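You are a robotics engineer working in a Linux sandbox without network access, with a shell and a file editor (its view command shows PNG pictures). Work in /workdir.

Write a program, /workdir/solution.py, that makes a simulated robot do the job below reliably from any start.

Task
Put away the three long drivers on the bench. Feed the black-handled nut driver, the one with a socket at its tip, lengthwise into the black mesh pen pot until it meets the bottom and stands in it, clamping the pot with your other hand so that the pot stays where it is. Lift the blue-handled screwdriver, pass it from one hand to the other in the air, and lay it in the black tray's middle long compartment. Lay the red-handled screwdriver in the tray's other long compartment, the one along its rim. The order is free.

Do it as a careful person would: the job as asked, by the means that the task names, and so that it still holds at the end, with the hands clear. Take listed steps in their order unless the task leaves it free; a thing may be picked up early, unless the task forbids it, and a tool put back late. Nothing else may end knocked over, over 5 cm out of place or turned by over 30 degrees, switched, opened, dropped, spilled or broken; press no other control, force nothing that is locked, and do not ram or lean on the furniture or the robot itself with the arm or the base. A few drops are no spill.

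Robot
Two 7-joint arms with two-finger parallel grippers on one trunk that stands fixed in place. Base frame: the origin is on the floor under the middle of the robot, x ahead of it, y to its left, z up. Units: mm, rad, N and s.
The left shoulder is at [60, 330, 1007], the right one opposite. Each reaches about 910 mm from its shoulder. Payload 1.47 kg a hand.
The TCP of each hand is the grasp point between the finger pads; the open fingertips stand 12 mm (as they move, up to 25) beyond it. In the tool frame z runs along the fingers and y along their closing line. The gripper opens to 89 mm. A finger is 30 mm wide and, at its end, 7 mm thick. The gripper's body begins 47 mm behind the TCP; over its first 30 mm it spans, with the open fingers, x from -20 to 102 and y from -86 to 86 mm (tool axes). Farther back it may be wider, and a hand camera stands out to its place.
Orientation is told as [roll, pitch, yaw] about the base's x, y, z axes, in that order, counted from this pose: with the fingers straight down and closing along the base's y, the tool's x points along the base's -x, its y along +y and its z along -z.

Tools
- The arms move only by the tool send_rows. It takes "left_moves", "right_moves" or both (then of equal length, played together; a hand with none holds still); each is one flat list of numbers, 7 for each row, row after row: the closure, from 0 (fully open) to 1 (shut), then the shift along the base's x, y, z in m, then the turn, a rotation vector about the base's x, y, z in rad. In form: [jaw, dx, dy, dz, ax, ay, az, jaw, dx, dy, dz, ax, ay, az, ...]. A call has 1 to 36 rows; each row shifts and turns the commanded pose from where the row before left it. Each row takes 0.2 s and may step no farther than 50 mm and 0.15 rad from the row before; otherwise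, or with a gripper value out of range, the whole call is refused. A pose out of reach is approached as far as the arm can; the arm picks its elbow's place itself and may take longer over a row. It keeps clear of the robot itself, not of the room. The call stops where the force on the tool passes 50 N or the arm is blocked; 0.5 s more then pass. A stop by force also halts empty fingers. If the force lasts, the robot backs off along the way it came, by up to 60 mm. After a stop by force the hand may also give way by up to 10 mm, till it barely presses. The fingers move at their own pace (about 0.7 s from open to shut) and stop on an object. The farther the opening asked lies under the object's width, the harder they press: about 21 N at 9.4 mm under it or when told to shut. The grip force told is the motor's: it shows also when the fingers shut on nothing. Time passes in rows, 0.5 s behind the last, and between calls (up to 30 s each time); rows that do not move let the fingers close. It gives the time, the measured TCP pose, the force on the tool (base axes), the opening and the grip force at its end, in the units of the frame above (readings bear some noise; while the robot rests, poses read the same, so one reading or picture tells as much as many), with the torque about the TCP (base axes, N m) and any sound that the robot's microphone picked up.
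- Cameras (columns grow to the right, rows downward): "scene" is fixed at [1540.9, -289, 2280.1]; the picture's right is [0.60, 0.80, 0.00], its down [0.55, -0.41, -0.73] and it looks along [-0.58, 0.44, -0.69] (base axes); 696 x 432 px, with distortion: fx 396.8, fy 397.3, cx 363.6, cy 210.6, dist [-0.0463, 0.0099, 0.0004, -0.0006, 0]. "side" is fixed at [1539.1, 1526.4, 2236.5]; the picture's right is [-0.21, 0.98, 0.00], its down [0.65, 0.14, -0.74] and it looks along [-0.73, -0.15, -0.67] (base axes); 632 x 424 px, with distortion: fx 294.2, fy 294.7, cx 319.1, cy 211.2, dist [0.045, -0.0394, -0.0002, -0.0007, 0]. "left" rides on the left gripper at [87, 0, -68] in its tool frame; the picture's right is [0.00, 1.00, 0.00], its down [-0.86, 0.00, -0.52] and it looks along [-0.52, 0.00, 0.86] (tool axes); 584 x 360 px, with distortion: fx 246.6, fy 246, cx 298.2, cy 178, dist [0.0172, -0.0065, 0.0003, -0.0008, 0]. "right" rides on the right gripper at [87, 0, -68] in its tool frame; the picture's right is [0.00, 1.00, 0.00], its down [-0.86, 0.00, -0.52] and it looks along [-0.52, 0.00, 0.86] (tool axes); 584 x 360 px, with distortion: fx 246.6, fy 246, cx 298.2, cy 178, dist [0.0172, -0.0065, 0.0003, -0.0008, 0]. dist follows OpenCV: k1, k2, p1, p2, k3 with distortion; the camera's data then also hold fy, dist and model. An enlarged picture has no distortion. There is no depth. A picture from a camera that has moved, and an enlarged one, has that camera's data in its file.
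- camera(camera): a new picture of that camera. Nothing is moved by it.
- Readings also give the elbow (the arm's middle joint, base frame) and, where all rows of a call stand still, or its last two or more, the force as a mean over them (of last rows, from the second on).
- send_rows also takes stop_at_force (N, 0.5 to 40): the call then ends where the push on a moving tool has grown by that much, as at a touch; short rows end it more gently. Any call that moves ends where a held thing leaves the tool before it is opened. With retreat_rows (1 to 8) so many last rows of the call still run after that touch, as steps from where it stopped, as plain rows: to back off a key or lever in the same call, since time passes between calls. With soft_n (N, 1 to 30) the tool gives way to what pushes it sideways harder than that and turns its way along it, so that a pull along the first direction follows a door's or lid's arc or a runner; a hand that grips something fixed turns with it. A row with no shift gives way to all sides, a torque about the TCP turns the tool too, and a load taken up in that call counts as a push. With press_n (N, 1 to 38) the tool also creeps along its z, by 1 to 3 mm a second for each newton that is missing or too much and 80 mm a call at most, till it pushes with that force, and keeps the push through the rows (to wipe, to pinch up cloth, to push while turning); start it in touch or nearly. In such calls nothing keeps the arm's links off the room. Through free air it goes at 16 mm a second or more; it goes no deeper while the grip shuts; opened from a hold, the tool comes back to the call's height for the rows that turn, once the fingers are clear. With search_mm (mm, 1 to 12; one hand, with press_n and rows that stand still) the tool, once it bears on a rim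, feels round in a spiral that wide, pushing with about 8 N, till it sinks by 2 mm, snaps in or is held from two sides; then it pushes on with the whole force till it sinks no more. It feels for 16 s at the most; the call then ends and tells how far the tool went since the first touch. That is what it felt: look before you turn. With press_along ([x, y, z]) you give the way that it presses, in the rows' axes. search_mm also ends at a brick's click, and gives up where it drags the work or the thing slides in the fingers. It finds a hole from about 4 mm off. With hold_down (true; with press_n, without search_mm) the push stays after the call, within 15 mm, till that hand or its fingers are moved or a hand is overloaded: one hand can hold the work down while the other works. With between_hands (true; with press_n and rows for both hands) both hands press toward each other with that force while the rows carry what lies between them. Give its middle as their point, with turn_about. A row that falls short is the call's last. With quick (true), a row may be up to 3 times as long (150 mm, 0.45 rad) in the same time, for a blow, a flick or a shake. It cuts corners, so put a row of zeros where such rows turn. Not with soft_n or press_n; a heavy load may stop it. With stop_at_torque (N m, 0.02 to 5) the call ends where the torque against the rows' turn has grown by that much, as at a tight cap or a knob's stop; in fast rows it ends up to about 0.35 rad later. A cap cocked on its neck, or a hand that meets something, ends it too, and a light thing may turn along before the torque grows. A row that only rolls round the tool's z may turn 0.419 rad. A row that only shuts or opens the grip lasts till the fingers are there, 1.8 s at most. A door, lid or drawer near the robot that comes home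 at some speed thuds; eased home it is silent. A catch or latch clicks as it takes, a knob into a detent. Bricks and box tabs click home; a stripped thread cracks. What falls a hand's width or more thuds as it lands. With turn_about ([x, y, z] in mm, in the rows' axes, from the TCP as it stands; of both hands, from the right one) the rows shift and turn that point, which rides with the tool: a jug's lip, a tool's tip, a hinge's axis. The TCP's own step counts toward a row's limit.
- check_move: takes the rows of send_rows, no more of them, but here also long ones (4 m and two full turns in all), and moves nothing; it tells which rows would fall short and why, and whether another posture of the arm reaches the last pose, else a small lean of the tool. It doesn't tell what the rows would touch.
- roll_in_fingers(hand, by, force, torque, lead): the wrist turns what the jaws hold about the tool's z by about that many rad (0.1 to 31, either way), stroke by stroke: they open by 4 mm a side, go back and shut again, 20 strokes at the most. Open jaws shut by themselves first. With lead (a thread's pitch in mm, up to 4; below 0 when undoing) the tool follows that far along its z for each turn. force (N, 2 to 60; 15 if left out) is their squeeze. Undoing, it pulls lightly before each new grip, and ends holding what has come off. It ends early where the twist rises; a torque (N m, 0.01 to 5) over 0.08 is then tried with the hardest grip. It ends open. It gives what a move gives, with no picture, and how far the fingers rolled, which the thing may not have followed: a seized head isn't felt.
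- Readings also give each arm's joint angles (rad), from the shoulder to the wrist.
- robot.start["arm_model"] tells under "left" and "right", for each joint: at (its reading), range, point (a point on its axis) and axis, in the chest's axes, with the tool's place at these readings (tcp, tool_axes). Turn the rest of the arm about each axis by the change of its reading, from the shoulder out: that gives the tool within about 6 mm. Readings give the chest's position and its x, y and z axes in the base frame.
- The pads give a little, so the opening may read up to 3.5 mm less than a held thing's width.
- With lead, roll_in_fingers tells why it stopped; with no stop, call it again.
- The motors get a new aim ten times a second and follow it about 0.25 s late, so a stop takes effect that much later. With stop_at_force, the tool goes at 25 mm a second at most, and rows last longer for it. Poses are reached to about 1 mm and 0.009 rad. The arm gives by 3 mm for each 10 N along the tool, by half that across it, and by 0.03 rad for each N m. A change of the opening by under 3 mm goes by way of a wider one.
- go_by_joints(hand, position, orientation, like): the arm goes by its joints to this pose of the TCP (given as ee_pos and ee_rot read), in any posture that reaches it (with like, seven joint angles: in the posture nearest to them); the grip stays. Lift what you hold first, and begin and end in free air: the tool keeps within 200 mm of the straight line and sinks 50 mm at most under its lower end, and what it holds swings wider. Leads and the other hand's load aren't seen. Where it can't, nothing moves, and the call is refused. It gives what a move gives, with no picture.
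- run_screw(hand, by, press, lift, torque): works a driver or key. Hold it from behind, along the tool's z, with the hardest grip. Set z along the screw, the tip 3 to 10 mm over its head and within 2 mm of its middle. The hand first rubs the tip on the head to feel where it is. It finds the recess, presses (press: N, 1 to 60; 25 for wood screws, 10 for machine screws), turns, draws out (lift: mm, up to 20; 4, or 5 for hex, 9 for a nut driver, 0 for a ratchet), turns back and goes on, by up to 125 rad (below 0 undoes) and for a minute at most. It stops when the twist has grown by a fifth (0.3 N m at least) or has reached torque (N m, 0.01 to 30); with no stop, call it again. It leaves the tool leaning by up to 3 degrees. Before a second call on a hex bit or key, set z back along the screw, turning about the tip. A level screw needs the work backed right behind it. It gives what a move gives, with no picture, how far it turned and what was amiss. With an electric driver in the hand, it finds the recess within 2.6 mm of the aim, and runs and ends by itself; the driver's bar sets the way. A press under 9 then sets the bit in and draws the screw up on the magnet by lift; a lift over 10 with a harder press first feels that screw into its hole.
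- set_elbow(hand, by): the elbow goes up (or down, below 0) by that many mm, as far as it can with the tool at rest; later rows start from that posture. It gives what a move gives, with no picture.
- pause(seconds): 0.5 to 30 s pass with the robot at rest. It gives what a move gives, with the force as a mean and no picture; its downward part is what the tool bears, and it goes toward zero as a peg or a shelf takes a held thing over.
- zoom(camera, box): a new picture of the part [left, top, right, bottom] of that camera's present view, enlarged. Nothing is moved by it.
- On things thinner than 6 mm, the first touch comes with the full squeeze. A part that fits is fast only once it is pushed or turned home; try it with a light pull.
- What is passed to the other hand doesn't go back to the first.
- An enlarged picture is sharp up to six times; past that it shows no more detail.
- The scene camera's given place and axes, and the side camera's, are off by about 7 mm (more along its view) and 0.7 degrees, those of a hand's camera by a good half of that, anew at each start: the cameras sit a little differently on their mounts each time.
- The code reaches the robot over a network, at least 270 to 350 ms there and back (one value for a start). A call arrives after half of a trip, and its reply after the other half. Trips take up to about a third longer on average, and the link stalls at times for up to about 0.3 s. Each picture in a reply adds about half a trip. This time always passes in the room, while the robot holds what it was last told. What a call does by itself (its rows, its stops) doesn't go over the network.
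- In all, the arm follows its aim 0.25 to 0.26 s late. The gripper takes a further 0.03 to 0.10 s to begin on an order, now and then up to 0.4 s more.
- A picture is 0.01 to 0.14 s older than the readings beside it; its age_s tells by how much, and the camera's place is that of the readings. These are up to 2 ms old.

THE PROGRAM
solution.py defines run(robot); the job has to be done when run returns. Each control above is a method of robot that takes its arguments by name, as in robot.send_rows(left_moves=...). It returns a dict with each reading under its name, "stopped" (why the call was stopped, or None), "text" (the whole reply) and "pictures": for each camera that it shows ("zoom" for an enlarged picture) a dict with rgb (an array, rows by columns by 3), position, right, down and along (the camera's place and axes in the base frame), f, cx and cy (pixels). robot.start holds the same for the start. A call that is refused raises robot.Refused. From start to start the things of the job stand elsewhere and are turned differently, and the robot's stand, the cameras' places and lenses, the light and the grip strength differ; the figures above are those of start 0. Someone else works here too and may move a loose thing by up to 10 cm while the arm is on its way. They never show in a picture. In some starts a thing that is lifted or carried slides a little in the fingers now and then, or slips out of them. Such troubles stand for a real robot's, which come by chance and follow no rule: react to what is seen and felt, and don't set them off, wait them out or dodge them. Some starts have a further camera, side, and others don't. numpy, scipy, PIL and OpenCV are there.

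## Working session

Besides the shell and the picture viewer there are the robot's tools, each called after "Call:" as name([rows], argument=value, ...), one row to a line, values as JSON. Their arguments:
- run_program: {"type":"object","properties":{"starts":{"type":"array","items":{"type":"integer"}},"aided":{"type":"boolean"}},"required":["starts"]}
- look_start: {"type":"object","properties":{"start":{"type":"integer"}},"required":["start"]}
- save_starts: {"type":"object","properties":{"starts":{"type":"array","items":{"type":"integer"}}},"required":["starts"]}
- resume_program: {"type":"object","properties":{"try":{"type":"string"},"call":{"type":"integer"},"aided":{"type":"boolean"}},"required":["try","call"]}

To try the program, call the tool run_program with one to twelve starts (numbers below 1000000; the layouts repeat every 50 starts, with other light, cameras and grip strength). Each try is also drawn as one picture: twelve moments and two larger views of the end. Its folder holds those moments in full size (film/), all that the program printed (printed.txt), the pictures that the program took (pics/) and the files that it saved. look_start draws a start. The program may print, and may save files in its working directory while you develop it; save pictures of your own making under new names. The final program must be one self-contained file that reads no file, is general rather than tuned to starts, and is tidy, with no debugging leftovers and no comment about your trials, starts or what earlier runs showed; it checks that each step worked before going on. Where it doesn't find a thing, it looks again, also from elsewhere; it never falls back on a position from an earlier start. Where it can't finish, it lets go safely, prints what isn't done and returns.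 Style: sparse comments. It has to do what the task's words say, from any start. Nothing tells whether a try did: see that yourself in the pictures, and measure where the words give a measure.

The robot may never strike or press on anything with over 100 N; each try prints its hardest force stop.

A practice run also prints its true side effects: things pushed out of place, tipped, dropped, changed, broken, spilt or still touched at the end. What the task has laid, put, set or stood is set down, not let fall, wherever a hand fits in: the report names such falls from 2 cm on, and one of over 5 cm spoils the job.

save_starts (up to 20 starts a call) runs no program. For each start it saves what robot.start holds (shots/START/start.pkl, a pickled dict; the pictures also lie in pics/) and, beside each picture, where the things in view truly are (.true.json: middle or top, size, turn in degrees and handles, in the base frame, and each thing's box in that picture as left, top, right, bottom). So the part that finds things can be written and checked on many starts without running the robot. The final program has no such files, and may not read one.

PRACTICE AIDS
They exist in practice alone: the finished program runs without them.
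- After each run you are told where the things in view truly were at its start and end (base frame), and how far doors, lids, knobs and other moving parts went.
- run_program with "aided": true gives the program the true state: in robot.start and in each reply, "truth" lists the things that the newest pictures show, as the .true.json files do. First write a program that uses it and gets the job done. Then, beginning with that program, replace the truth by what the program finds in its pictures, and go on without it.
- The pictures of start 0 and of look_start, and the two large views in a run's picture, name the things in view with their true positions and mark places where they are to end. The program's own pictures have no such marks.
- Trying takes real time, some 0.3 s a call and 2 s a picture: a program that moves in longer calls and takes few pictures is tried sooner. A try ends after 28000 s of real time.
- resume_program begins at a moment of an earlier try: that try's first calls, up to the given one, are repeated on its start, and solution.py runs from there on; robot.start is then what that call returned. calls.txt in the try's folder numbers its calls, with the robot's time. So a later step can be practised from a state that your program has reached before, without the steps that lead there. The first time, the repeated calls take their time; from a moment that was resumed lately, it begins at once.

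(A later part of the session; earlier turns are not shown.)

```bash
cd /workdir && cat src/c_arms.py src/d_space.py
```

```text
# ---------------------------------------------------------------- arms

def hand_spheres(width):
    """Spheres (x, y, z, radius) that stand for the gripper, its camera and the wrist, in the tool frame."""
    tip, half = fingertip(width), width / 2
    joint = np.array([half + 9, tip - 46])
    knuckle = np.array([39 + 0.385 * width, -45 - 25 * (width / FULL_OPEN) ** 2.5])
    finger = ([(x, half + 3.4, tip - 3.4, 3.4) for x in (-12, -4, 4, 12)]
              + [(x, half + r, tip - z, r) for x, r in ((-11, 4), (0, 7.3), (11, 4)) for z in (17, 25, 33)]
              + [(-7, *joint, 9), (7, *joint, 9), (0, *(joint + knuckle) / 2, 12), (0, *knuckle, 14),
                 (0, 36, -72, 22), (0, 14, -72, 26), (0, 20, -105, 32), (0, 12, -140, 38)])
    rest = [(0, 0, -180, 42), (0, 0, -215, 45), (88, 0, -81, 21), (62, 0, -102, 15), (-40, 0, -100, 24)]
    return np.r_[finger, np.array(finger) * [1, -1, 1, 1], rest]


def placed(spheres, p, R):
    """The spheres at one or many poses."""
    middles = spheres[:, :3] @ np.swapaxes(R, -1, -2) + p[..., None, :]
    return np.concatenate([middles, np.broadcast_to(spheres[:, 3:], middles.shape[:-1] + (1,))], -1)


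def bottom(spheres):
    return (spheres[..., 2] - spheres[..., 3]).min(-1)


def stacked(poses):
    return np.array([pose.p for pose in poses]), np.array([pose.R for pose in poses])


def pointing(z, x):
    """The tool's axes with the fingers along z and the camera on the side of x."""
    z = unit(z)
    x = across(x, z)
    return np.c_[x, np.cross(z, x), z]


class Arm:
    """Kinematics for batches of joint angles."""
    EASY = np.array([0.0, 0.3, 0.0, 1.2, 0.0, 1.0, 0.0])
    PULL = np.array([0.12, 0.12, 0.4, 0.12, 0.12, 0.12, 0.04])
    SEEDS = np.array([[0, 0.3, 0, 1.2, 0, 1, roll] for roll in (-2, 0, 2)]
                     + [[0, 0.4, 0, 1.8, 1.5, 1.2, roll] for roll in (-2, 0, 2)])

    def __init__(self, start, hand):
        model, chest = start["arm_model"][hand], Pose(start["chest position"], np.transpose(start["chest axes"]))
        self.zero, (self.low, self.high) = np.array(model["at"]), np.transpose(model["range"])
        self.points, self.axes = chest.apply(np.array(model["point"])), unit(np.array(model["axis"]) @ chest.R.T)
        self.tcp = chest.apply(np.array(model["tcp"]))
        self.tool = Rotation.from_matrix(chest.R @ np.transpose(model["tool_axes"])).as_matrix()
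        self.cross = np.array([np.cross(np.eye(3), axis) for axis in self.axes])

    def forward(self, q):
        R, shift, points, axes = np.eye(3)[None], np.zeros((len(q), 3)), [], []
        for angle, point, axis, K in zip((q - self.zero).T[..., None, None], self.points, self.axes, self.cross):
            points.append(R @ point + shift)
            R = R @ (np.eye(3) + np.sin(angle) * K + (1 - np.cos(angle)) * (K @ K))
            axes.append(R @ axis)
            shift = points[-1] - R @ point
        return R @ self.tcp + shift, R @ self.tool, np.stack(points, 1), np.stack(axes, 1)

    def solve(self, p, R, q, rounds=36):
        """Joint angles near q for the poses, and what each posture costs (infinite if it falls short)."""
        for left in range(rounds, -1, -1):
            tcp, tool, points, axes = self.forward(q)
            error = np.c_[(p - tcp) / 300, Rotation.from_matrix(R @ tool.swapaxes(1, 2)).as_rotvec()]
            if not left:
                return q, np.where(np.abs(error).max(1) < 0.004, self.strain(q), np.inf)
            J = np.concatenate([np.cross(axes, tcp[:, None] - points) / 300, axes], 2).swapaxes(1, 2)
            drift = self.PULL * (self.EASY - q) + np.clip(q, self.low + 0.5, self.high - 0.5) - q
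            drift = drift[..., None] * (left > 6)
            gains = np.linalg.solve(J @ J.swapaxes(1, 2) + 1e-3 * np.eye(6), error[..., None] - J @ drift)
            step = (J.swapaxes(1, 2) @ gains + drift)[..., 0]
            step *= 0.4 / np.maximum(np.abs(step).max(1, keepdims=True), 0.4)
            q = np.clip(q + step, self.low + 0.05, self.high - 0.05)

    def strain(self, q):
        """Grows near a joint's stop, with the arm stretched, the wrist straight or the elbow swung out."""
        room = np.minimum(q - self.low, self.high - q)
        return (3 * (ramp(room, 0.45, 0) ** 2).sum(1) + 3 * ramp(q[:, 3], 2.2, 2.75) ** 2
                + 3 * ramp(q[:, 5], 0.5, 0) + 0.5 * q[:, 2] ** 2 + 2 * ramp(np.abs(q[:, 0]), 1.2, 2.0))

    def spheres(self, q, tool_spheres):
        """Spheres on the links from the elbow on, and those that ride on the tool."""
        tcp, tool, points, _ = self.forward(q)
        elbow, wrist = points[:, 3:4], points[:, 5:6]
        links = elbow + np.linspace(0, 1, 7)[:, None] * (wrist - elbow)
        radii = np.broadcast_to(np.linspace(70, 55, 7)[:, None], (len(q), 7, 1))
        return np.concatenate([np.concatenate([links, radii], 2), placed(tool_spheres, tcp, tool)], 1)


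class Rig:
    """The robot: its readings, plain moves and pictures. watch is called after each move."""

    def __init__(self, robot, watch):
        self.robot, self.now, self.watch = robot, robot.start, watch
        self.arms = {hand: Arm(robot.start, hand) for hand in HANDS}
        self.jaw = {hand: max(0.0, 1 - self.width(hand) / FULL_OPEN) for hand in HANDS}
        self.cameras = {}

    def tool(self, hand):
        return Pose(self.now[hand + "_ee_pos"],
                    Rotation.from_euler("xyz", self.now[hand + "_ee_rot"]).as_matrix() @ FINGERS_DOWN)

    def joints(self, hand):
        return np.array(self.now[hand + "_joint angles"])

    def width(self, hand):
        return self.now[hand + "_width"]

    def call(self, control, **arguments):
        try:
            self.now = getattr(self.robot, control)(**arguments)
        except self.robot.Refused as refusal:
            raise Refused(f"{control} was refused: {refusal}") from None
        self.watch()
        return self.now["stopped"]

    def rows(self, hand, steps, **options):
        """Plays steps (shift in mm, turn in rad); returns why they were stopped, if they were."""
        rows = np.c_[np.full(len(steps), self.jaw[hand]), np.array(steps) / [1000, 1000, 1000, 1, 1, 1]]
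        return self.call("send_rows", **{hand + "_moves": rows.ravel().tolist()}, **options)

    def way_to(self, hand, goal):
        tool = self.tool(hand)
        return np.r_[goal.p - tool.p, Rotation.from_matrix(goal.R @ tool.R.T).as_rotvec()]

    def line(self, hand, goal, step=22.0):
        """Moves straight to a pose through free air, easing in and out."""
        way = self.way_to(hand, goal)
        count = int(np.clip(2 + 1.6 * max(np.linalg.norm(way[:3]) / step, np.linalg.norm(way[3:]) / 0.1), 2, 35))
        shares = np.r_[np.diff(-0.5 * np.cos(np.linspace(0, np.pi, count + 1))), 0]
        stopped = self.rows(hand, shares[:, None] * way)
        if stopped or np.linalg.norm(self.way_to(hand, goal)[:3]) > 8:
            raise Failed(f"the {hand} hand did not get there ({stopped})")

    def feel(self, hand, goal, force, slow=0.0):
        """Moves towards a pose, creeping over the last stretch; tells whether something was touched."""
        way = self.way_to(hand, goal)
        length = np.linalg.norm(way[:3])
        slow, creeping = min(slow, 0.9 * length), int(np.ceil(slow / 1.5))
        quick = int(np.clip(1 + (length - slow) / 5, 1, 35 - creeping))
        shares = [(1 - slow / length) / quick] * quick + [slow / length / max(creeping, 1)] * creeping + [0]
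        return bool(self.rows(hand, np.outer(shares, way), stop_at_force=force))

    def grip(self, hand, opening):
        self.jaw[hand] = float(np.clip(1 - opening / FULL_OPEN, 0, 1))
        self.rows(hand, np.zeros((4, 6)))
        return self.width(hand)

    def weight(self, hand):
        self.rows(hand, np.zeros((5, 6)))
        return -self.now[hand + "_mean force"][2]

    def swing(self, hand, q):
        tcp, tool = self.arms[hand].forward(q[None])[:2]
        orientation = Rotation.from_matrix(tool[0] @ FINGERS_DOWN).as_euler("xyz")
        try:
            stopped = self.call("go_by_joints", hand=hand, position=tcp[0].tolist(), orientation=orientation.tolist(),
                                like=q.tolist())
        except Refused:
            stopped = self.trace(hand, q)
        if stopped or np.linalg.norm(self.tool(hand).p - tcp[0]) > 15:
            raise Failed(f"the {hand} arm did not get there")

    def trace(self, hand, q):
        """Follows by rows the tool's way of a move by the joints."""
        here = self.joints(hand)
        for count in (12, 22, 35, 70, 140):
            shares = 0.5 - 0.5 * np.cos(np.linspace(0, np.pi, count + 1))[:, None]
            tcp, tool = self.arms[hand].forward(here + shares * (q - here))[:2]
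            steps = np.c_[np.diff(tcp, axis=0), Rotation.from_matrix(tool[1:] @ tool[:-1].swapaxes(1, 2)).as_rotvec()]
            if np.linalg.norm(steps.reshape(-1, 2, 3), axis=2).max(0) @ [1 / 45, 1 / 0.14] < 1:
                break
        for first in range(0, count, 35):
            if stopped := self.rows(hand, steps[first:first + 35]):
                return stopped
        return None

    def view(self, hand, picture=None, calibrate=False):
        picture = picture or self.robot.camera(camera=hand)["pictures"][hand]
        if hand not in self.cameras:
            self.cameras[hand] = HandCamera(picture)
        if calibrate and self.width(hand) > FULL_OPEN - 0.6:
            self.cameras[hand].calibrate(picture)
        return View(picture, self.cameras[hand], [(self.tool(h), self.width(h)) for h in HANDS])


# ---------------------------------------------------------------- the workplace

class Workplace:
    """Knows where things are, finds them again and brings the hands past them."""
    SURE, LIKELY, FAINT = 0.66, 0.42, 0.27
    OVER_BENCH, PAST_THINGS = 75.0, 35.0
    LOOKOUTS = ((490, 230), (490, -230), (450, 0), (420, 500), (680, 250), (680, -150), (400, -480), (300, 150))

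    def __init__(self, robot):
        self.rig = Rig(robot, self.watch_loads)
        self.bench = BENCH_GUESS
        self.places, self.hints, self.loads, self.doubted = {}, {}, {}, set()

    def holder(self, thing):
        return next((hand for hand, load in self.loads.items() if load[0] is thing), None)

    def watch_loads(self):
        for hand, (driver, _) in list(self.loads.items()):
            if self.rig.width(hand) < 1.2:
                del self.loads[hand]
                self.hints[driver] = self.rig.tool(hand).p[:2]
                raise Slipped(f"the {driver.name} has slipped out of the {hand} hand")

    # ---- distances

    def outfit(self, hand, width=None):
        """The spheres that ride on a tool."""
        spheres = hand_spheres(self.rig.width(hand) if width is None else width)
        if hand in self.loads:
            driver, state = self.loads[hand]
            spheres = np.r_[spheres, driver.spheres(state)]
        return spheres

    def gaps(self, spheres, hand=None, without=()):
        """For each set of spheres, its distance from the things and, for a hand, from the other arm."""
        points, radius = spheres[..., :3].reshape(-1, 3), spheres[..., 3]
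        nearest, balls = np.full(len(points), 1e3), []
        for thing, state in self.places.items():
            if thing in without:
                continue
            if thing in DRIVERS:
                balls.append(thing.spheres(state))
            else:
                nearest = np.minimum(nearest, thing.distance(state, points))
        if hand:
            other = OTHER[hand]
            balls.append(self.rig.arms[other].spheres(self.rig.joints(other)[None], self.outfit(other))[0])
        for group in balls:
            nearest = np.minimum(nearest, (cdist(points, group[:, :3]) - group[:, 3]).min(1))
        return (nearest.reshape(radius.shape) - radius).min(-1)

    def headroom(self, hand, q):
        """By how much postures keep the distances that are wanted on the way."""
        spheres = self.rig.arms[hand].spheres(q, self.outfit(hand))
        return np.minimum(self.gaps(spheres, hand) - self.PAST_THINGS, bottom(spheres) - self.bench - self.OVER_BENCH)

    # ---- postures and ways

    def postures(self, hand, poses, *further):
        """The best posture for each pose and its cost, if the arm can go on from it through the further poses."""
        arm, here = self.rig.arms[hand], self.rig.joints(hand)
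        count, seeds = len(poses), len(arm.SEEDS)
        p, R = (np.repeat(a, seeds, 0) for a in stacked(poses))
        q, cost = arm.solve(p, R, np.tile(arm.SEEDS, (count, 1)))
        cost += 0.08 * np.abs(q - here).sum(1)
        best = cost.reshape(count, seeds).argmin(1) + seeds * np.arange(count)
        first, cost = q[best], cost[best]
        q = first
        for poses in further:
            q, more = arm.solve(*stacked(poses), q, rounds=14)
            links = arm.spheres(q, np.zeros((0, 4)))
            cost = cost + more + np.where((self.gaps(links) > 10) & (bottom(links) > self.bench + 35), 0, np.inf)
        return first, cost

    def travel(self, hand, goal):
        """Takes the arm to a posture, over things if the direct way is not clear."""
        arm, start = self.rig.arms[hand], self.rig.joints(hand)
        if np.abs(goal - start).max() < 0.02:
            return
        wanted = min(0.0, self.headroom(hand, np.array([start, goal])).min()) - 6
        shares = np.linspace(0, 1, 24)[:, None]
        marks = np.array([start, (start + goal) / 2, goal])
        tcp, tool = arm.forward(marks)[:2]
        routes = [[goal]]
        for rise, side in product((70, 140, 220, 300), (0, 120)):
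            raised, cost = arm.solve(tcp + [0, side * SIDE[hand], rise], tool, marks, rounds=20)
            routes += [[*raised[use], goal] for use in ([1], [0], [2], [0, 2], [0, 1, 2])
                       if np.isfinite(cost[use]).all()]
        for route in routes:
            path = np.concatenate([a + shares * (b - a) for a, b in zip([start] + route, route)])
            if self.headroom(hand, path).min() > wanted:
                for q in route:
                    self.rig.swing(hand, q)
                return
        raise Failed(f"there is no clear way for the {hand} arm")

    def go_to_one(self, hand, poses, costs=0.0):
        q, cost = self.postures(hand, poses)
        cost = cost + costs + np.where(self.headroom(hand, q) > -10, 0, np.inf)
        if not np.isfinite(cost.min()):
            raise Failed(f"the {hand} hand can't get there")
        self.travel(hand, q[cost.argmin()])

    def park(self, hand):
        """Takes a hand out of the other's way; one with a load stays low over the bench."""
        spot = [560, 400, 170] if hand in self.loads else [380, 520, 300]
        spot = np.multiply(spot, [1, SIDE[hand], 1]) + self.bench * Z
        if np.linalg.norm(self.rig.tool(hand).p - spot) > 20:
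            sides = (X, Y, -X, -Y) if hand in self.loads else (X,)
            self.go_to_one(hand, [Pose(spot, pointing(-Z, side)) for side in sides])

    def look_at(self, hand, point, distance=430.0, sights=(-Z,)):
        """Takes a picture of a point, with the camera looking along one of the sights."""
        mount, poses, costs = HandCamera.MOUNT, [], []
        for (rank, sight), side, farther in product(enumerate(sights), range(0, 360, 45), (1.0, 1.2)):
            R = pointing(sight, turn(Z, side) @ X) @ turn(Y, 17)
            poses.append(Pose(point - distance * farther * unit(sight) - R @ mount.p, R))
            costs.append(rank + farther + abs(np.sin(np.radians(side))))
        self.go_to_one(hand, poses, np.array(costs))
        return self.rig.view(hand, calibrate=True)

    # ---- finding things

    def floor_at(self, point):
        in_tray = TRAY in self.places and (np.abs(TRAY.pose(self.places[TRAY]).local(point)[:2]) < TRAY.HALF).all()
        return self.bench + TRAY.FLOOR * in_tray

    def fit(self, thing, state, views):
        """Refines a state and tells how well each view agrees. A driver is at rest on the floor, if that fits."""
        if thing in DRIVERS:
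            free = thing.refine(state, views, thing.LOOSE, start=7.0)
            floor = self.floor_at(free[:3])
            fits = [free] * int(bottom(thing.spheres(free)) > floor - 6) + [thing.settle(free, views, floor)]
        else:
            fits = [thing.refine(np.r_[state[:2], self.bench, state[3:]], views, thing.PRIOR, start=7.0)]
        beliefs = np.array([[thing.belief(fit, view) for view in views] for fit in fits])
        best = -1 if beliefs[-1].mean() > beliefs[0].mean() - 0.08 else 0
        return fits[best], beliefs[best]

    def showing(self, thing, state, views):
        """The views that show a thing near this state."""
        return [view for view in views
                if thing.belief(thing.refine(state, [view], thing.PRIOR, start=9.0), view) > self.LIKELY]

    def candidates(self, thing, view, near=None):
        """Where a view may show a thing, the likelier ways of resting first."""
        if thing not in DRIVERS:
            yield thing.find(view, self.bench, near)
            return
        yield thing.find(view, self.bench if near is None else self.floor_at(near[:3]), near)
        if near is None or near[2] > self.bench + 60:
            if POT in self.places:
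                yield thing.find_at_pot(view, self.places[POT])
            if thing is NUT:
                yield thing.find_upright(view, self.bench)
        for rise, sag in ((30, 0), (14, 14), (14, -10)):
            yield thing.find(view, self.bench + rise, near, sag)

    def mistaken(self, thing, state, view):
        """Whether what looks like the nut driver may be something else: it is half hidden, or another's dark grip."""
        sight = unit(state[:3] - view.eye)
        grips = [other for other in self.places.keys() & {FLAT, CROSS}
                 if np.linalg.norm(np.cross(self.places[other][:3] - view.eye, sight)) < 20]
        return thing is NUT and (not thing.in_view(state, view)
                                 or any(other.belief(self.places[other], view) > 0.3 for other in grips))

    def identify(self, thing, views, ways=1):
        """Notes the place on which the views agree best, if they agree well enough."""
        best, score = None, 0.0
        for view in views[::-1]:
            for state, belief in islice(self.candidates(thing, view), ways):
                if belief < 0.3 or self.mistaken(thing, state, view):
                    continue
                others = self.showing(thing, state, [v for v in views if v is not view])
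                state, beliefs = self.fit(thing, state, others + [view])
                total = max(beliefs.max() * 1.4, beliefs[beliefs > self.LIKELY].sum())
                if total > score:
                    best, score = state, total
                if score > 1.5:
                    break
            if score > 1.5:
                break
        if score > 1.0:
            self.places[thing] = best
        return score > 1.0

    def doubt(self, thing):
        """Has a thing looked for again; until then the hands keep clear of its old place."""
        if thing in self.places:
            self.hints[thing] = self.places[thing][:2]
            self.doubted.add(thing)

    def search(self, thing):
        """Looks round the bench, nearest to where it was last, until the thing is found."""
        spots, views = np.array(self.LOOKOUTS, float), []
        if thing in self.hints:
            spots = np.r_[spots, np.clip(self.hints[thing], [350, -500], [650, 500]) + [[0, 0], [60, 90]]]
            spots = spots[np.argsort(np.linalg.norm(spots - self.hints[thing], axis=1))]
        for spot in spots:
            hand = min(HANDS, key=lambda h: 1000 * (h in self.loads) - SIDE[h] * np.clip(spot[1], -400, 400))
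            try:
                self.park(OTHER[hand])
                self.rig.grip(hand, 0 if hand in self.loads else FULL_OPEN)
                views.append(self.look_at(hand, np.r_[spot, self.bench]))
            except Failed:
                continue
            self.refresh(views[-1])
            if self.identify(thing, views[-2:], ways=1 if len(views) < 2 else None):
                return
        self.places.pop(thing, None)

    def locate(self, *needed):
        for thing in dict.fromkeys((*needed, *self.doubted)):
            if not self.holder(thing) and (thing in self.doubted or thing not in self.places):
                self.doubted.discard(thing)
                self.search(thing)
                if thing in needed and thing not in self.places:
                    raise NoWay(f"the {thing.name} was not found")

    def staying(self, thing, views):
        """A thing's state if it has kept its height and direction, and how well the last view agrees."""
        state = thing.refine(self.places[thing], views, thing.KEPT)
        return state, thing.belief(state, views[-1])

    def follow(self, thing, views, least=LIKELY):
        """Brings a thing's place up to date from the last view; tells how far off it was."""
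        old, view = self.places[thing], views[-1]
        state, (belief,) = self.fit(thing, old, [view])
        for other, other_belief in self.candidates(thing, view, old) if belief < self.SURE else ():
            if other_belief > belief + 0.1 and not self.mistaken(thing, other, view):
                state, (belief,) = self.fit(thing, other, [view])
            if belief >= self.SURE:
                break
        kept, kept_belief = self.staying(thing, views)
        if thing in DRIVERS and belief < self.SURE and kept_belief > max(belief - 0.3, self.FAINT):
            state = kept
        elif belief < least:
            raise Lost(thing)
        elif len(views) > 1 and thing.apart(state, old) < 8:
            state = self.fit(thing, state, views)[0]
        self.places[thing] = state
        return thing.apart(state, old)

    def refresh(self, view, without=()):
        """Looks after the things that this view should show; tells whether one has moved."""
        moved = False
        for thing, state in list(self.places.items()):
            if thing not in without and thing.in_view(state, view) and self.staying(thing, [view])[1] < self.FAINT:
                with suppress(Lost):
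                    moved |= self.follow(thing, [view], self.SURE) > 8
        return moved

    def survey(self):
        start = self.rig.robot.start["pictures"]
        views = [self.rig.view(hand, start.get(hand), calibrate=True) for hand in HANDS]
        for hand, (x, y) in zip(HANDS, self.LOOKOUTS):
            with suppress(Failed):
                views.append(self.look_at(hand, np.array([x, y, self.bench])))
        for thing in (TRAY, POT, *DRIVERS):
            self.identify(thing, views)
        heights = [thing.refine(state, showing, thing.LOOSE)[2] - thing.height for thing, state in self.places.items()
                   if len(showing := self.showing(thing, state, views)) > 1]
        if len(heights) > 2:
            self.bench = float(np.median(heights))
```

```bash
cd /workdir && cat src/b_vision.py
```

```text
# ---------------------------------------------------------------- pictures

SHADE, RED, BLUE = range(3)


def sample(image, uv):
    """Bilinear look-up at an array of pixel positions."""
    flat = np.clip(uv.reshape(-1, 2), -9, 9999).astype(np.float32)
    padded = np.zeros((len(flat) // 2048 + 1, 2048, 2), np.float32)
    padded.reshape(-1, 2)[:len(flat)] = flat
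    out = cv2.remap(image, padded, None, cv2.INTER_LINEAR, borderMode=cv2.BORDER_REPLICATE)
    return out.reshape(-1, *image.shape[2:])[:len(flat)].reshape(uv.shape[:-1] + image.shape[2:])


def find_edges(image, channel, uv, normal, reach):
    """Offset and strength of the best fall in brightness of a channel along each normal."""
    steps = np.arange(-reach - 1.5, reach + 1.51, 0.5)
    rows = np.arange(len(uv))
    beside = normal[:, ::-1] * [0.8, -0.8]
    line = uv[:, None] + normal[:, None] * steps[:, None]
    profile = sum(sample(image, line + k * beside[:, None]) for k in (-1, 0, 1))[rows, :, channel] / 3
    fall = profile[:, :-4] - profile[:, 4:]
    steps = steps[2:-2]
    score = fall * (0.3 + ramp(profile[:, :-4], 0.3, 0.6)) * (1 - 0.5 * (steps / (reach + 1)) ** 2)
    best = score[:, 1:-1].argmax(1) + 1
    a, b, c = (fall[rows, best + k] for k in (-1, 0, 1))
    return steps[best] + 0.5 * np.clip(0.5 * (a - c) / np.minimum(a - 2 * b + c, -1e-6), -1, 1), b


def robust_step(jacobian, error, weight, scale, prior, prior_error):
    """One Gauss-Newton step with Cauchy weights."""
    step = np.zeros(jacobian.shape[1])
    for _ in range(4):
        w = weight / (1 + ((error + jacobian @ step) / scale) ** 2)
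        H = jacobian.T @ (jacobian * w[:, None]) + prior.T @ prior
        step = -np.linalg.solve(H, jacobian.T @ (w * error) + prior.T @ prior_error)
    return step


class HandCamera:
    """Finds how a hand camera really sits on its mount, from the outline of the open fingers."""
    ALONG = unit(np.array([-0.5173, 0.0, 0.8558]))
    MOUNT = Pose([86.6, 0.0, -67.5], np.c_[Y, np.cross(ALONG, Y), ALONG])
    # Finger edges in the tool frame (y from the pad's face): ends, outward direction, points.
    EDGES = (((15.37, 2.5, 10.43), (15.37, 5.5, 10.43), Z, 3),
             ((12.0, 0.29, 11.49), (-12.0, 0.29, 11.49), -Y, 12),
             ((-14.41, -0.06, 9.0), (-14.41, -0.06, -14.0), -Y, 14),
             ((15.89, 6.87, 10.5), (15.89, 6.87, 1.0), Y, 8),
             ((8.08, 13.67, -6.0), (8.08, 13.76, -22.0), Y, 14))

    def __init__(self, picture):
        self.K = np.array([[picture["f"], 0, picture["cx"]],
                           [0, picture.get("fy", picture["f"]), picture["cy"]], [0, 0, 1]])
        self.maps = cv2.initUndistortRectifyMap(self.K, np.array(picture.get("dist", np.zeros(5)), float), None,
                                                self.K, picture["rgb"].shape[1::-1], cv2.CV_32FC1)
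        self.offset, self.brightest = np.zeros(6), None
        rows = [np.r_[(p + Y * FULL_OPEN / 2) * flip, unit(np.subtract(b, a)) * flip, out * flip]
                for flip in ([1, 1, 1], [1, -1, 1]) for a, b, out, n in self.EDGES for p in np.linspace(a, b, n)]
        self.points, self.tangents, self.outwards = np.split(np.array(rows), 3, axis=1)

    def straighten(self, picture):
        return cv2.remap(picture["rgb"], *self.maps, cv2.INTER_CUBIC,
                         borderMode=cv2.BORDER_REPLICATE).astype(np.float32)

    @staticmethod
    def corrected(pose, offset):
        return Pose(pose.apply(offset[:3]), pose.R @ Rotation.from_rotvec(offset[3:] / 1000).as_matrix())

    def project(self, offset, points):
        h = self.corrected(self.MOUNT, offset).local(points) @ self.K.T
        return h[:, :2] / h[:, 2:]

    def outline(self, offset):
        uv = self.project(offset, self.points)
        normal = unit(self.project(offset, self.points + self.tangents) - uv)[:, ::-1] * [1, -1]
        out = self.project(offset, self.points + self.outwards) - uv
        return uv, normal * np.sign(np.sum(out * normal, 1))[:, None]

    def calibrate(self, picture):
        grey = self.straighten(picture).mean(2)
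        first = self.brightest is None
        self.brightest = grey if first else np.maximum(self.brightest, grey)
        shade = 1 - self.brightest / np.percentile(self.brightest, 85)
        normal = self.outline(np.zeros(6))[1]
        grid = np.array(list(product(np.arange(-9, 9.1, 1.5), np.arange(-9, 9.1, 1.5), np.arange(-15, 15.1, 2.5))))
        h = (self.MOUNT.local(self.points) - grid[:, None]) @ self.K.T
        uv, soft = h[..., :2] / h[..., 2:], cv2.GaussianBlur(shade, (0, 0), 1.5)
        inside = sample(soft, uv - 3 * normal)
        score = np.clip(inside - sample(soft, uv + 3 * normal), -0.3, 0.3) + np.minimum(inside - 0.65, 0)
        offset = np.r_[grid[score.sum(1).argmax()], 0, 0, 0]
        prior = np.diag([1 / 4, 1 / 4, 1 / 7, 1 / 6, 1 / 6, 1 / 6])
        for reach in (5, 3, 2, 2):
            uv, normal = self.outline(offset)
            found, strength = find_edges(np.dstack([shade] * 3), SHADE, uv, normal, reach)
            jacobian = np.array([np.sum((self.project(offset + d, self.points) - uv) * normal, 1)
                                 for d in np.eye(6) * 0.1]).T / 0.1
            weight = ramp(strength, 0.08, 0.28) * (uv[:, 1] < len(shade) - 5) / 0.3 ** 2
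            offset = offset + robust_step(jacobian, -found, weight, 0.25 * reach, prior, prior @ offset)
        self.offset = offset


def finger_boxes(width):
    """Corners of boxes that cover the fingers and their links, in the tool frame."""
    tip, half = fingertip(width), width / 2
    spans = (((-16, 16), (half, half + 7.5), (tip - 42, tip)),
             ((-10, 10), (half, half + 14), (tip - 42, tip - 10)),
             ((-15, 15), (half + 2, half + 20), (tip - 58, tip - 38)),
             ((-9, 9), (half + 10, half + 50), (tip - 70, tip - 46)))
    return [np.array(list(product(*span))) * [1, side, 1] for span in spans for side in (1, -1)]


class View:
    """A hand camera's picture with its corrected place, colour maps and the fingers masked out."""

    def __init__(self, picture, camera, grippers):
        axes = Rotation.from_matrix(np.c_[picture["right"], picture["down"], picture["along"]]).as_matrix()
        self.pose = camera.corrected(Pose(picture["position"], axes), camera.offset)
        self.eye, self.K = self.pose.p, camera.K
        self.rgb = cv2.GaussianBlur(camera.straighten(picture), (0, 0), 0.5)
        grey = self.rgb.mean(2)
        white = np.median(self.rgb[grey >= np.percentile(grey, 75)], axis=0) + 0.5
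        r, g, b = np.moveaxis(self.rgb / white, 2, 0)
        self.edges = np.dstack([1 - np.minimum(np.minimum(r, g), b), 1.3 * (r - np.maximum(g, b)), 1.6 * (b - r)])
        self.light = np.maximum(np.maximum(r, g), b)
        self.grey = ramp((self.light - np.minimum(np.minimum(r, g), b)) / (self.light + 0.08), 0.42, 0.24)
        self.colours = np.dstack([ramp(self.light, 0.62, 0.45) * self.grey,
                                  ramp((r - np.maximum(g, b)) / (r + 0.08), 0.2, 0.4),
                                  ramp((b - np.maximum(r, 0.85 * g)) / (b + 0.08), 0.13, 0.3)])
        hidden = np.ones(grey.shape, np.uint8)
        hidden[3:-3, 3:-3] = 0
        for pose, width in grippers:
            for box in finger_boxes(width):
                corners = pose.apply(box)
                if self.pose.local(corners)[:, 2].min() > 10:
                    cv2.fillConvexPoly(hidden, cv2.convexHull(self.project(corners).round().astype(np.int32)), 1)
        self.clear = 1 - cv2.dilate(hidden, np.ones((5, 5), np.uint8)).astype(np.float32)

    def project(self, points):
        h = (points - self.eye) @ (self.pose.R @ self.K.T)
        return np.where(h[..., 2:] > 5, h[..., :2] / np.maximum(h[..., 2:], 5), -99.0)

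    def sees(self, uv):
        return sample(self.clear, uv) > 0.9

    def colours_at(self, points):
        uv = self.project(points)
        return sample(self.colours, uv), self.sees(uv)

    def dark_spots(self, height, step, reach=750):
        """Grid points at this height that look dark."""
        span = np.arange(-reach, reach, step)
        grid = np.stack(np.meshgrid(span + self.eye[0], span + self.eye[1], [height]), -1).reshape(-1, 3)
        grid = grid[(grid[:, 0] > 250) & (np.linalg.norm(grid - self.eye, axis=1) < 2.3 * (self.eye[2] - height))]
        colours, seen = self.colours_at(grid)
        return grid[seen & (colours[:, SHADE] > 0.3)]


# ---------------------------------------------------------------- things

class Thing:
    """A shape that is fitted to pictures. Its methods take a batch of states, one per row."""

    def support(self, states, view, margin):
        """How well a picture bears the states out, from 0 to 1."""
        points, _, outward, channel, valid = self.outline(states, view.eye)
        inner, outer = view.project(points - margin * outward), view.project(points + margin * outward)
        seen = valid & view.sees(inner) & view.sees(outer)
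        fall = (sample(view.edges, inner) - sample(view.edges, outer))[:, np.arange(len(channel)), channel]
        return mean_where(ramp(fall, 0.03, 0.25), seen) * ramp(mean_where(seen, valid), 0.1, self.SEEN)

    def measure(self, state, view, reach):
        points, tangent, outward, channel, valid = (a[0] if a.ndim > 1 else a
                                                    for a in self.outline(state[None], view.eye))
        uv = view.project(points)
        normal = unit(view.project(points + tangent) - uv)[:, ::-1] * [1, -1]
        normal *= np.sign(np.sum((view.project(points + outward) - uv) * normal, 1))[:, None]
        found, strength = find_edges(view.edges, channel, uv, normal, reach)
        seen = valid & view.sees(uv) & view.sees(uv + normal * found[:, None])
        return uv, normal, found, ramp(strength, 0.03, 0.15) * seen, seen

    def refine(self, state, views, prior, around=None, start=5.0):
        """Moves a state onto the edges seen; prior @ (state - around) is kept small."""
        around = state if around is None else around
        for mm in (start, start * 0.7, start * 0.5, 2.0, 1.5, 1.5):
            parts = []
            for view in views:
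                reach = max(2.0, round(mm * view.K[0, 0] / np.linalg.norm(state[:3] - view.eye)))
                uv, normal, found, weight, _ = self.measure(state, view, reach)
                moved = view.project(self.outline(state + np.diag(self.NUDGE), view.eye)[0])
                jacobian = (np.sum((moved - uv) * normal, 2) / np.array(self.NUDGE)[:, None]).T
                weight = weight * (np.abs(moved - uv).max((0, 2)) < 3)
                parts.append((jacobian, -found, weight, np.full(len(uv), 0.35 * reach)))
            jacobian, error, weight, scale = (np.concatenate(p) for p in zip(*parts))
            free = self.freedoms(state)
            step = robust_step(jacobian @ free, error, weight, scale, prior @ free, prior @ (state - around))
            state = self.tidy(state + free @ step)
        return state

    def quality(self, state, view):
        """The share of the visible outline that lies on an edge, if the colours agree too."""
        limit = 0.9 + 0.7 * view.K[0, 0] / np.linalg.norm(state[:3] - view.eye)
        uv, normal, found, weight, seen = self.measure(state, view, round(2 * limit))
        _, _, _, channel, valid = self.outline(state[None], view.eye)
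        if channel.any():
            seen &= (channel != SHADE) | (sample(view.colours, uv + 3 * limit * normal)[:, SHADE] < 0.6)
        share = mean_where(ramp(weight, 0.1, 0.6) * (np.abs(found) < limit), seen)
        return float(share * ramp(mean_where(seen, valid[0]), 0.1, self.SEEN) * self.likeness(state[None], view)[0])

    def best_fit(self, guesses, view, prior, margin, keep=5, around=None):
        """Refines the most promising of many guesses; returns the best state and its quality."""
        score = np.zeros(len(guesses))
        for first in range(0, len(guesses), 5000):
            likeness = self.likeness(guesses[first:first + 5000], view)
            likely = np.flatnonzero(likeness > 0.3)
            if len(likely):
                score[first + likely] = likeness[likely] * self.support(guesses[first + likely], view, margin)
        fits = []
        while len(fits) < keep and score.max(initial=0) > 0.1:
            guess = guesses[score.argmax()]
            score[np.linalg.norm((guesses - guess) / self.NUDGE, axis=1) < self.APART] = 0
            state = self.refine(guess, [view], prior, around, margin + 2)
            fits.append((state, self.belief(state, view)))
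        return max(fits, key=lambda fit: fit[1], default=(None, 0.0))

    def belief(self, state, view):
        return self.quality(state, view)

    def in_view(self, state, view):
        points, _, _, _, valid = self.outline(state[None], view.eye)
        share = mean_where(view.sees(view.project(points)), valid)[0]
        return share > 0.7 and np.linalg.norm(state[:3] - view.eye) < 600

    def apart(self, state, other):
        """The difference between two states, as a length."""
        return np.linalg.norm((state - other) / self.NUDGE) * self.NUDGE[0]

    def freedoms(self, state):
        return np.eye(len(state))

    def tidy(self, state):
        return state


class Driver(Thing):
    """State: the middle of the handle and the direction to the tip. s runs from the handle's end."""
    MIDDLE = 52.0
    PROFILE = np.array([(0, 2.0), (1, 6.5), (3, 12.2), (6, 15.1), (10, 16.0), (15, 16.2), (30, 16.3), (50, 16.1),
                        (58, 15.7), (66, 14.8), (74, 13.2), (80, 11.7), (86, 11.7), (92, 12.3), (96, 12.8),
                        (99, 12.2), (101.5, 10.7), (104, 4.0)])
    STATIONS = np.r_[1.5, 3, 5, 7, 10, 13, np.arange(20, 76, 5), 84, 88, 92, 95, 98, 100, 101.3, 102.2, 103]
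    NUDGE, APART, SEEN = (0.1, 0.1, 0.1, 0.002, 0.002, 0.002), 150, 0.45
    PRIOR, LOOSE = np.diag([0.02, 0.02, 2.0, 1, 1, 150]), np.diag([0.02, 0.02, 0.08, 1, 1, 5])
    STANDING, KEPT = np.diag([0.05, 0.05, 0.5, 8, 8, 8]), np.diag([0.1, 0.1, 1.5, 150, 150, 150])

    def __init__(self, name, colour, length, handle, bands, rest):
        """bands: where the black grip begins and ends; rest: the height of the middle and the sag when it lies."""
        self.name, self.colour, self.length, self.handle, self.bands = name, colour, length, handle, bands
        self.height, self.sag = rest[0], np.radians(rest[1])

    def radius(self, s):
        return np.interp(s * (self.PROFILE[-1, 0] / self.handle), *self.PROFILE.T)

    def girth(self, s):
        """The greatest width under fingers that grip at s."""
        return 2 * self.radius(s + np.linspace(-15, 15, 7)).max()

    def lying(self, foot, way, sag=0.0):
        """The state when it rests on a level surface, or sags by so many degrees more."""
        sag = self.sag + np.radians(sag)
        return np.concatenate([foot + self.height * Z, way * np.cos(sag) - Z * np.sin(sag)], -1)

    @staticmethod
    def upright(state):
        return state[5] < -0.7

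    def point(self, state, s):
        return state[:3] + np.multiply.outer(np.subtract(s, self.MIDDLE), state[3:])

    def spheres(self, state):
        s = np.r_[np.linspace(15, 93, 8), np.linspace(110, self.length - 5, 12)]
        return np.c_[self.point(state, s), np.where(s < self.handle, self.radius(s), 6.0)]

    def freedoms(self, state):
        return null_space([np.r_[0, 0, 0, state[3:]]])

    def tidy(self, state):
        return np.r_[state[:3], unit(state[3:])]

    def frame(self, states, eye):
        middle, axis = states[:, None, :3], unit(states[:, None, 3:])
        front = across(eye - middle, axis)
        return middle - self.MIDDLE * axis, axis, front, np.cross(axis, front)

    def outline(self, states, eye):
        end, axis, front, side = self.frame(states, eye)
        s, sign = np.tile(self.STATIONS, 2)[:, None], np.repeat([1, -1], len(self.STATIONS))[:, None]
        r, slope = self.radius(s), self.radius(s + 0.5) - self.radius(s - 0.5)
        along, off = (np.sum((eye - end) * v, -1, keepdims=True) for v in (axis, front))
        cos = (r - slope * (s - along)) / np.maximum(off, 1)
        valid = np.abs(cos[..., 0]) < 0.9
        cos = np.clip(cos, -0.9, 0.9)
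        radial = cos * front + sign * np.sqrt(1 - cos ** 2) * side
        points, outward = end + s * axis + r * radial, unit(radial - slope * axis)
        tangent = np.cross(outward, unit(eye - points))
        painted = (s[:, 0] < self.bands[0]) | (s[:, 0] > self.bands[1])
        parts = [(points, tangent, outward, np.where(painted, self.colour, SHADE), valid)]
        if self.colour != SHADE:
            angle = np.radians(np.arange(-50, 51, 20))[:, None]
            radial = np.cos(angle) * front + np.sin(angle) * side
            for s, way in zip(self.bands, (1, -1)):
                points = end + s * axis + self.radius(s) * radial
                parts.append((points, np.cross(axis, radial), way * axis + 0 * radial, np.full(6, self.colour),
                              np.sum(unit(eye - points) * radial, -1) > 0.15))
        return [np.concatenate(p, axis=min(p[0].ndim - 1, 1)) for p in zip(*parts)]

    def likeness(self, states, view):
        end, axis, front, side = self.frame(states, view.eye)

        def patch(stations, lean, channel):
            s, lean = (a.reshape(-1, 1) for a in np.meshgrid(stations, lean))
            radial = lean * side + np.sqrt(1 - lean ** 2) * front
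            points = end + s * axis + self.radius(s) * radial
            normal = unit(radial - (self.radius(s + 0.5) - self.radius(s - 0.5)) * axis)
            colours, seen = view.colours_at(points)
            facing = np.sum(normal * unit(view.eye - points), -1) > 0.25
            return mean_where(colours[..., channel], seen & facing, np.nan)

        grip = ramp(np.nan_to_num(patch([24, 38, 52, 68], [-0.65, 0.65], SHADE)), 0.3, 0.8)
        if self.colour == SHADE:
            ends = [patch(s, [-0.5, 0.5], SHADE) for s in ([9, 14], [86, 96])]
        else:
            ends = [patch(s, [-0.65, 0.65], self.colour) for s in ([5, 10], [86, 96])]
        unseen = np.isnan(ends)
        ends = np.where(unseen, 0.9, ramp(np.nan_to_num(ends), 0.15, 0.6))
        return grip * ends.min(0) * ~unseen.all(0)

    def belief(self, state, view):
        """The handle's quality, lowered if no shaft sticks out of it or if it lies among clutter."""
        end, axis, _, side = (v[0] for v in self.frame(state[None], view.eye))
        s = np.linspace(self.handle + 8, self.length - 30, 16)[:, None]
        uv = view.project(end + s * axis + np.linspace(-9, 9, 25)[:, None, None] * side)
        seen = view.sees(uv).all(0)
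        shaft = 0.6
        if seen.sum() >= 3:
            profile = np.median(np.log(sample(view.light, uv[:, seen]) + 0.05), axis=1)
            shaft = ramp(np.ptp(profile - np.linspace(profile[0], profile[-1], len(profile))), 0.04, 0.16)
        s = np.linspace(-12, self.length, 30)[:, None]
        uv = view.project(end + s * axis + np.array([-1, 1])[:, None, None] * (self.radius(s) + 11) * side)
        light, seen = np.log(sample(view.light, uv) + 0.05).ravel(), view.sees(uv).ravel()
        even = np.abs(light - np.median(light[seen] if seen.any() else light)) < 0.3
        dark = sample(view.colours, uv)[..., SHADE].ravel() * (self.colour != SHADE)
        plain = ramp(mean_where(np.maximum(even * sample(view.grey, uv).ravel(), dark), seen), 0.5, 0.85)
        return self.quality(state, view) * (0.5 + 0.5 * shaft) * (0.65 + 0.35 * plain)

    def settle(self, state, views, floor):
        """Refines a state such that the driver lies on the floor or, if it is upright, stands on its tip."""
        if self.upright(state):
            reach = self.length - self.MIDDLE
            around = np.r_[state[:2], floor + Pot.FLOOR - reach * state[5], state[3:]]
            return self.refine(state, views, np.r_[self.LOOSE, [[0, 0, 1, 0, 0, reach]]], around)
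        eye = views[-1].eye
        middle = eye + (state[:3] - eye) * (floor + self.height - eye[2]) / min(state[2] - eye[2], -1)
        return self.refine(self.lying(np.r_[middle[:2], floor], across(state[3:], Z)), views, self.PRIOR)

    def find(self, view, floor, near=None, sag=None):
        spots = view.dark_spots(floor + self.height, 4)
        if near is not None:
            spots = spots[np.linalg.norm(spots[:, :2] - near[:2], axis=1) < 140]
        ways = heading(np.radians(np.arange(0, 360, 6.0)))
        ahead, behind = (view.colours_at(spots[:, None] + d * ways) for d in (39, -43))
        good = ((ahead[0][..., self.colour] > 0.3) & ahead[1]) | ((behind[0][..., self.colour] > 0.3) & behind[1])
        if self.colour == SHADE:
            flanks = [view.colours_at(spots[:, None] + d * np.cross(Z, ways))[0][..., SHADE] for d in (30, -30)]
            good &= np.minimum(*flanks) < 0.5
        spot, way = np.nonzero(good)
        guesses = self.lying(spots[spot] - self.height * Z, ways[way], sag or 0.0)
        return self.best_fit(guesses, view, self.PRIOR if sag is None else self.LOOSE, 3.5, keep=8)

    def find_upright(self, view, floor):
        spots = view.dark_spots(floor + self.length - self.MIDDLE, 3)
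        return self.best_fit(np.c_[spots, np.tile(-Z, (len(spots), 1))], view, self.STANDING, 3.5)

    def find_at_pot(self, view, pot):
        """Standing in the pot, or beside it and leaning on its rim."""
        span, reach = np.arange(-140, 141, 3.5), self.length - self.MIDDLE
        ups = np.array([(x, y, np.sqrt(reach ** 2 - x * x - y * y))
                        for x, y in product(span, span) if np.hypot(x, y) < 140])
        guesses = []
        for out, count in (0, 1), (14, 6), (28, 6), (60, 15), (85, 18), (110, 24):
            for tip in out * heading(np.arange(count) * 2 * np.pi / count):
                at_rim = np.linalg.norm((tip + ups * Pot.HEIGHT / ups[:, 2:])[:, :2], axis=1)
                fits = at_rim < Pot.INNER if out < Pot.INNER else np.abs(at_rim - Pot.RADIUS - 4) < 5
                guesses.append(np.c_[pot + Pot.FLOOR * Z + tip + ups, -ups / reach][fits])
        return self.best_fit(np.concatenate(guesses), view, self.STANDING, 3.5)


class Pot(Thing):
    """State: the middle of its foot."""
    name = "pen pot"
    RADIUS, INNER, HEIGHT, FLOOR = 40.3, 37.0, 98.0, 2.0
    NUDGE, APART, SEEN = (0.1, 0.1, 0.1), 150, 0.6
    PRIOR, LOOSE = np.diag([0.02, 0.02, 1.0]), np.diag([0.02, 0.02, 0.05])
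    KEPT, height = PRIOR, 0.0

    def distance(self, state, points):
        out, up = np.linalg.norm(points[:, :2] - state[:2], axis=1) - self.RADIUS, points[:, 2] - state[2] - self.HEIGHT
        return np.hypot(np.maximum(out, 0), np.maximum(up, 0)) + np.minimum(np.maximum(out, up), 0)

    def outline(self, states, eye):
        foot = states[:, None]
        front = across(eye - foot + 1e-3, Z)
        off = np.sum((eye - foot) * front, -1, keepdims=True)
        edge = np.arccos(self.RADIUS / np.maximum(off, self.RADIUS))
        rim, base, wall = np.linspace(0, 1, 30)[:, None], np.linspace(-1, 1, 14)[:, None], np.ones((8, 1))
        angle = np.concatenate([edge + rim * 2 * (np.pi - edge), base * edge, wall * edge, -wall * edge], 1)
        height = np.r_[[self.HEIGHT - 1.5] * 30, [1.0] * 14, np.tile(np.linspace(12, 86, 8), 2)][:, None]
        radius = np.r_[[self.RADIUS] * 44, [self.RADIUS - 1] * 16][:, None]
        radial = np.cos(angle) * front + np.sin(angle) * np.cross(Z, front)
        tangent = np.cross(Z, radial)
        tangent[:, 44:] = Z
        valid = (np.arange(60) < 30) | (off[..., 0] > 1.3 * self.RADIUS)
        return foot + radius * radial + height * Z, tangent, radial, np.full(60, SHADE), valid

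    def likeness(self, states, view):
        ring = heading(np.radians(np.arange(0, 360, 20.0)))
        score = 1.0
        for points, low, high in ((22 * ring + self.FLOOR * Z, 0.25, 0.45), (38 * ring + 95 * Z, 0.3, 0.5)):
            uv = view.project(states[:, None] + points)
            score = score * ramp(mean_where(sample(view.edges, uv)[..., SHADE], view.sees(uv)), low, high)
            score = score * ramp(sample(view.colours, uv)[..., 1:].max(-1).mean(-1), 0.5, 0.2)
        return score

    def find(self, view, floor, near=None):
        span = np.arange(-140, 141, 2.5)
        spots = (view.dark_spots(floor, 3) if near is None else
                 np.stack(np.meshgrid(span + near[0], span + near[1], [floor]), -1).reshape(-1, 3))
        return self.best_fit(spots, view, self.PRIOR, 2.5)


class Tray(Thing):
    """State: the middle of its foot and its turn. The long compartments lie on its +y side."""
    name = "tray"
    HALF, RIM, FLOOR = np.array([150.0, 120.0]), 33.0, 4.0
    MIDDLE_LANE, RIM_LANE = 4.0, 78.0
    # Boxes as middle and half size: outer walls, long dividers, short dividers.
    WALLS = np.array([(145, 0, 17.5, 5, 120, 17.5), (-145, 0, 17.5, 5, 120, 17.5),
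                      (0, 116, 17.5, 150, 4, 17.5), (0, -116, 17.5, 150, 4, 17.5), (0, 43, 15, 140, 1.5, 15),
                      (0, -35, 15, 140, 1.5, 15), (47, -75, 15, 1.5, 40, 15), (-47, -75, 15, 1.5, 40, 15)])
    NUDGE, APART, SEEN = (0.1, 0.1, 0.1, 0.001), 250, 0.45
    PRIOR, LOOSE = np.diag([0.02, 0.02, 1.5, 1]), np.diag([0.02, 0.02, 0.05, 1])
    KEPT, height = PRIOR, 0.0

    def pose(self, state):
        return Pose(state[:3], turn(Z, np.degrees(state[3])))

    def distance(self, state, points):
        """From the walls and dividers."""
        out = np.abs(self.pose(state).local(points)[:, None] - self.WALLS[:, :3]) - self.WALLS[:, 3:]
        return (np.linalg.norm(np.maximum(out, 0), axis=2) + np.minimum(out.max(2), 0)).min(1)

    def place(self, states, points):
        along = heading(states[:, 3])[:, None]
        return points[:, :1] * along + points[:, 1:2] * np.cross(Z, along) + points[:, 2:] * Z

    def outline(self, states, eye):
        rows = [(sign * normal, t * tangent, tangent) for normal, tangent, half in ((X, Y, 102), (Y, X, 132))
                for sign in (1, -1) for t in np.linspace(-half, half, half // 5)]
        normal, shift, tangent = (np.array(a) for a in zip(*rows))
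        points = states[:, None, :3] + self.place(states, normal * np.r_[self.HALF, 0] + shift + self.RIM * Z)
        outward = self.place(states, normal)
        sight = eye - points
        valid = np.sum(sight * outward, -1) < 0.3 * sight[..., 2]
        return points, self.place(states, tangent), outward, np.full(len(rows), SHADE), valid

    def likeness(self, states, view):
        grid = np.array(list(product(np.linspace(-130, 130, 5), np.linspace(-100, 100, 5), [self.RIM])))
        uv = view.project(states[:, None, :3] + self.place(states, grid))
        seen = view.sees(uv)
        dark = ramp(sample(view.edges, uv)[..., SHADE], 0.3, 0.5)
        return ramp(mean_where(dark, seen), 0.6, 0.85) * (seen.sum(1) >= 6)

    def profiles(self, state, view):
        """For each divider in view, the tray's axis that crosses it and the brightness along that, mm by mm."""
        for x, y, _, half_x, half_y, _ in self.WALLS[4:]:
            axis = int(half_x > half_y)
            line = [x, y, 30] + np.linspace(-0.8, 0.8, 20)[:, None] * max(half_x, half_y) * (Y, X)[axis]
            uv = view.project(self.pose(state).apply(line + np.arange(-15, 16)[:, None, None] * (X, Y)[axis]))
            seen = view.sees(uv).all(0)
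            if seen.sum() > 4:
                yield axis, np.median(np.log(sample(view.light, uv[:, seen]) + 0.05), axis=1)

    def dividers(self, state, view):
        """How plainly the dividers show where this state has them."""
        contrasts = np.array([np.ptp(profile[9:-9]) for _, profile in self.profiles(state, view)])
        return ramp(contrasts, 0.08, 0.3).sum() / max(len(contrasts), 3)

    def align(self, state, view):
        """Shifts a state onto the dividers' light top edges, which show even from close by, if they do."""
        ridges = np.zeros((2, 23))
        for axis, profile in self.profiles(state, view):
            ridges[axis] += np.maximum(profile[4:-4] - np.maximum(profile[:-8], profile[8:]), 0)
        if ridges.max(1).min() < 0.11:
            return None
        shift = ridges.argmax(1) - 11
        return np.r_[self.pose(state).apply(np.r_[shift - np.clip(shift, -2, 2), 0]), state[3]]

    def turns(self, state):
        return state, state + [0, 0, 0, np.pi]

    def belief(self, state, view):
        return self.quality(state, view) * ramp(max(self.dividers(s, view) for s in self.turns(state)), 0.1, 0.6)

    def find(self, view, floor, near=None):
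        spots = view.dark_spots(floor + self.RIM, 10) - self.RIM * Z
        turns = np.radians(np.arange(-90, 90, 5.0))
        if near is not None:
            span = np.arange(-120, 121, 10.0)
            spots = np.stack(np.meshgrid(span + near[0], span + near[1], [floor]), -1).reshape(-1, 3)
            turns = near[3] + np.radians(np.arange(-30, 31, 5.0))
        guesses = np.c_[np.repeat(spots, len(turns), 0), np.tile(turns, len(spots))]
        state, quality = self.best_fit(guesses, view, self.PRIOR, 9, keep=6)
        if state is not None and near is None:
            state = max(self.turns(state), key=lambda s: self.dividers(s, view))
        return state, quality


NUT = Driver("nut driver", SHADE, 229.0, 104.0, (15.6, 80.0), (15.2, 2.3))
FLAT = Driver("blue screwdriver", BLUE, 213.0, 104.0, (15.6, 80.2), (15.1, 2.7))
CROSS = Driver("red screwdriver", RED, 203.0, 102.0, (16.5, 77.6), (14.2, 3.3))
DRIVERS = (FLAT, CROSS, NUT)
POT, TRAY = Pot(), Tray()
```

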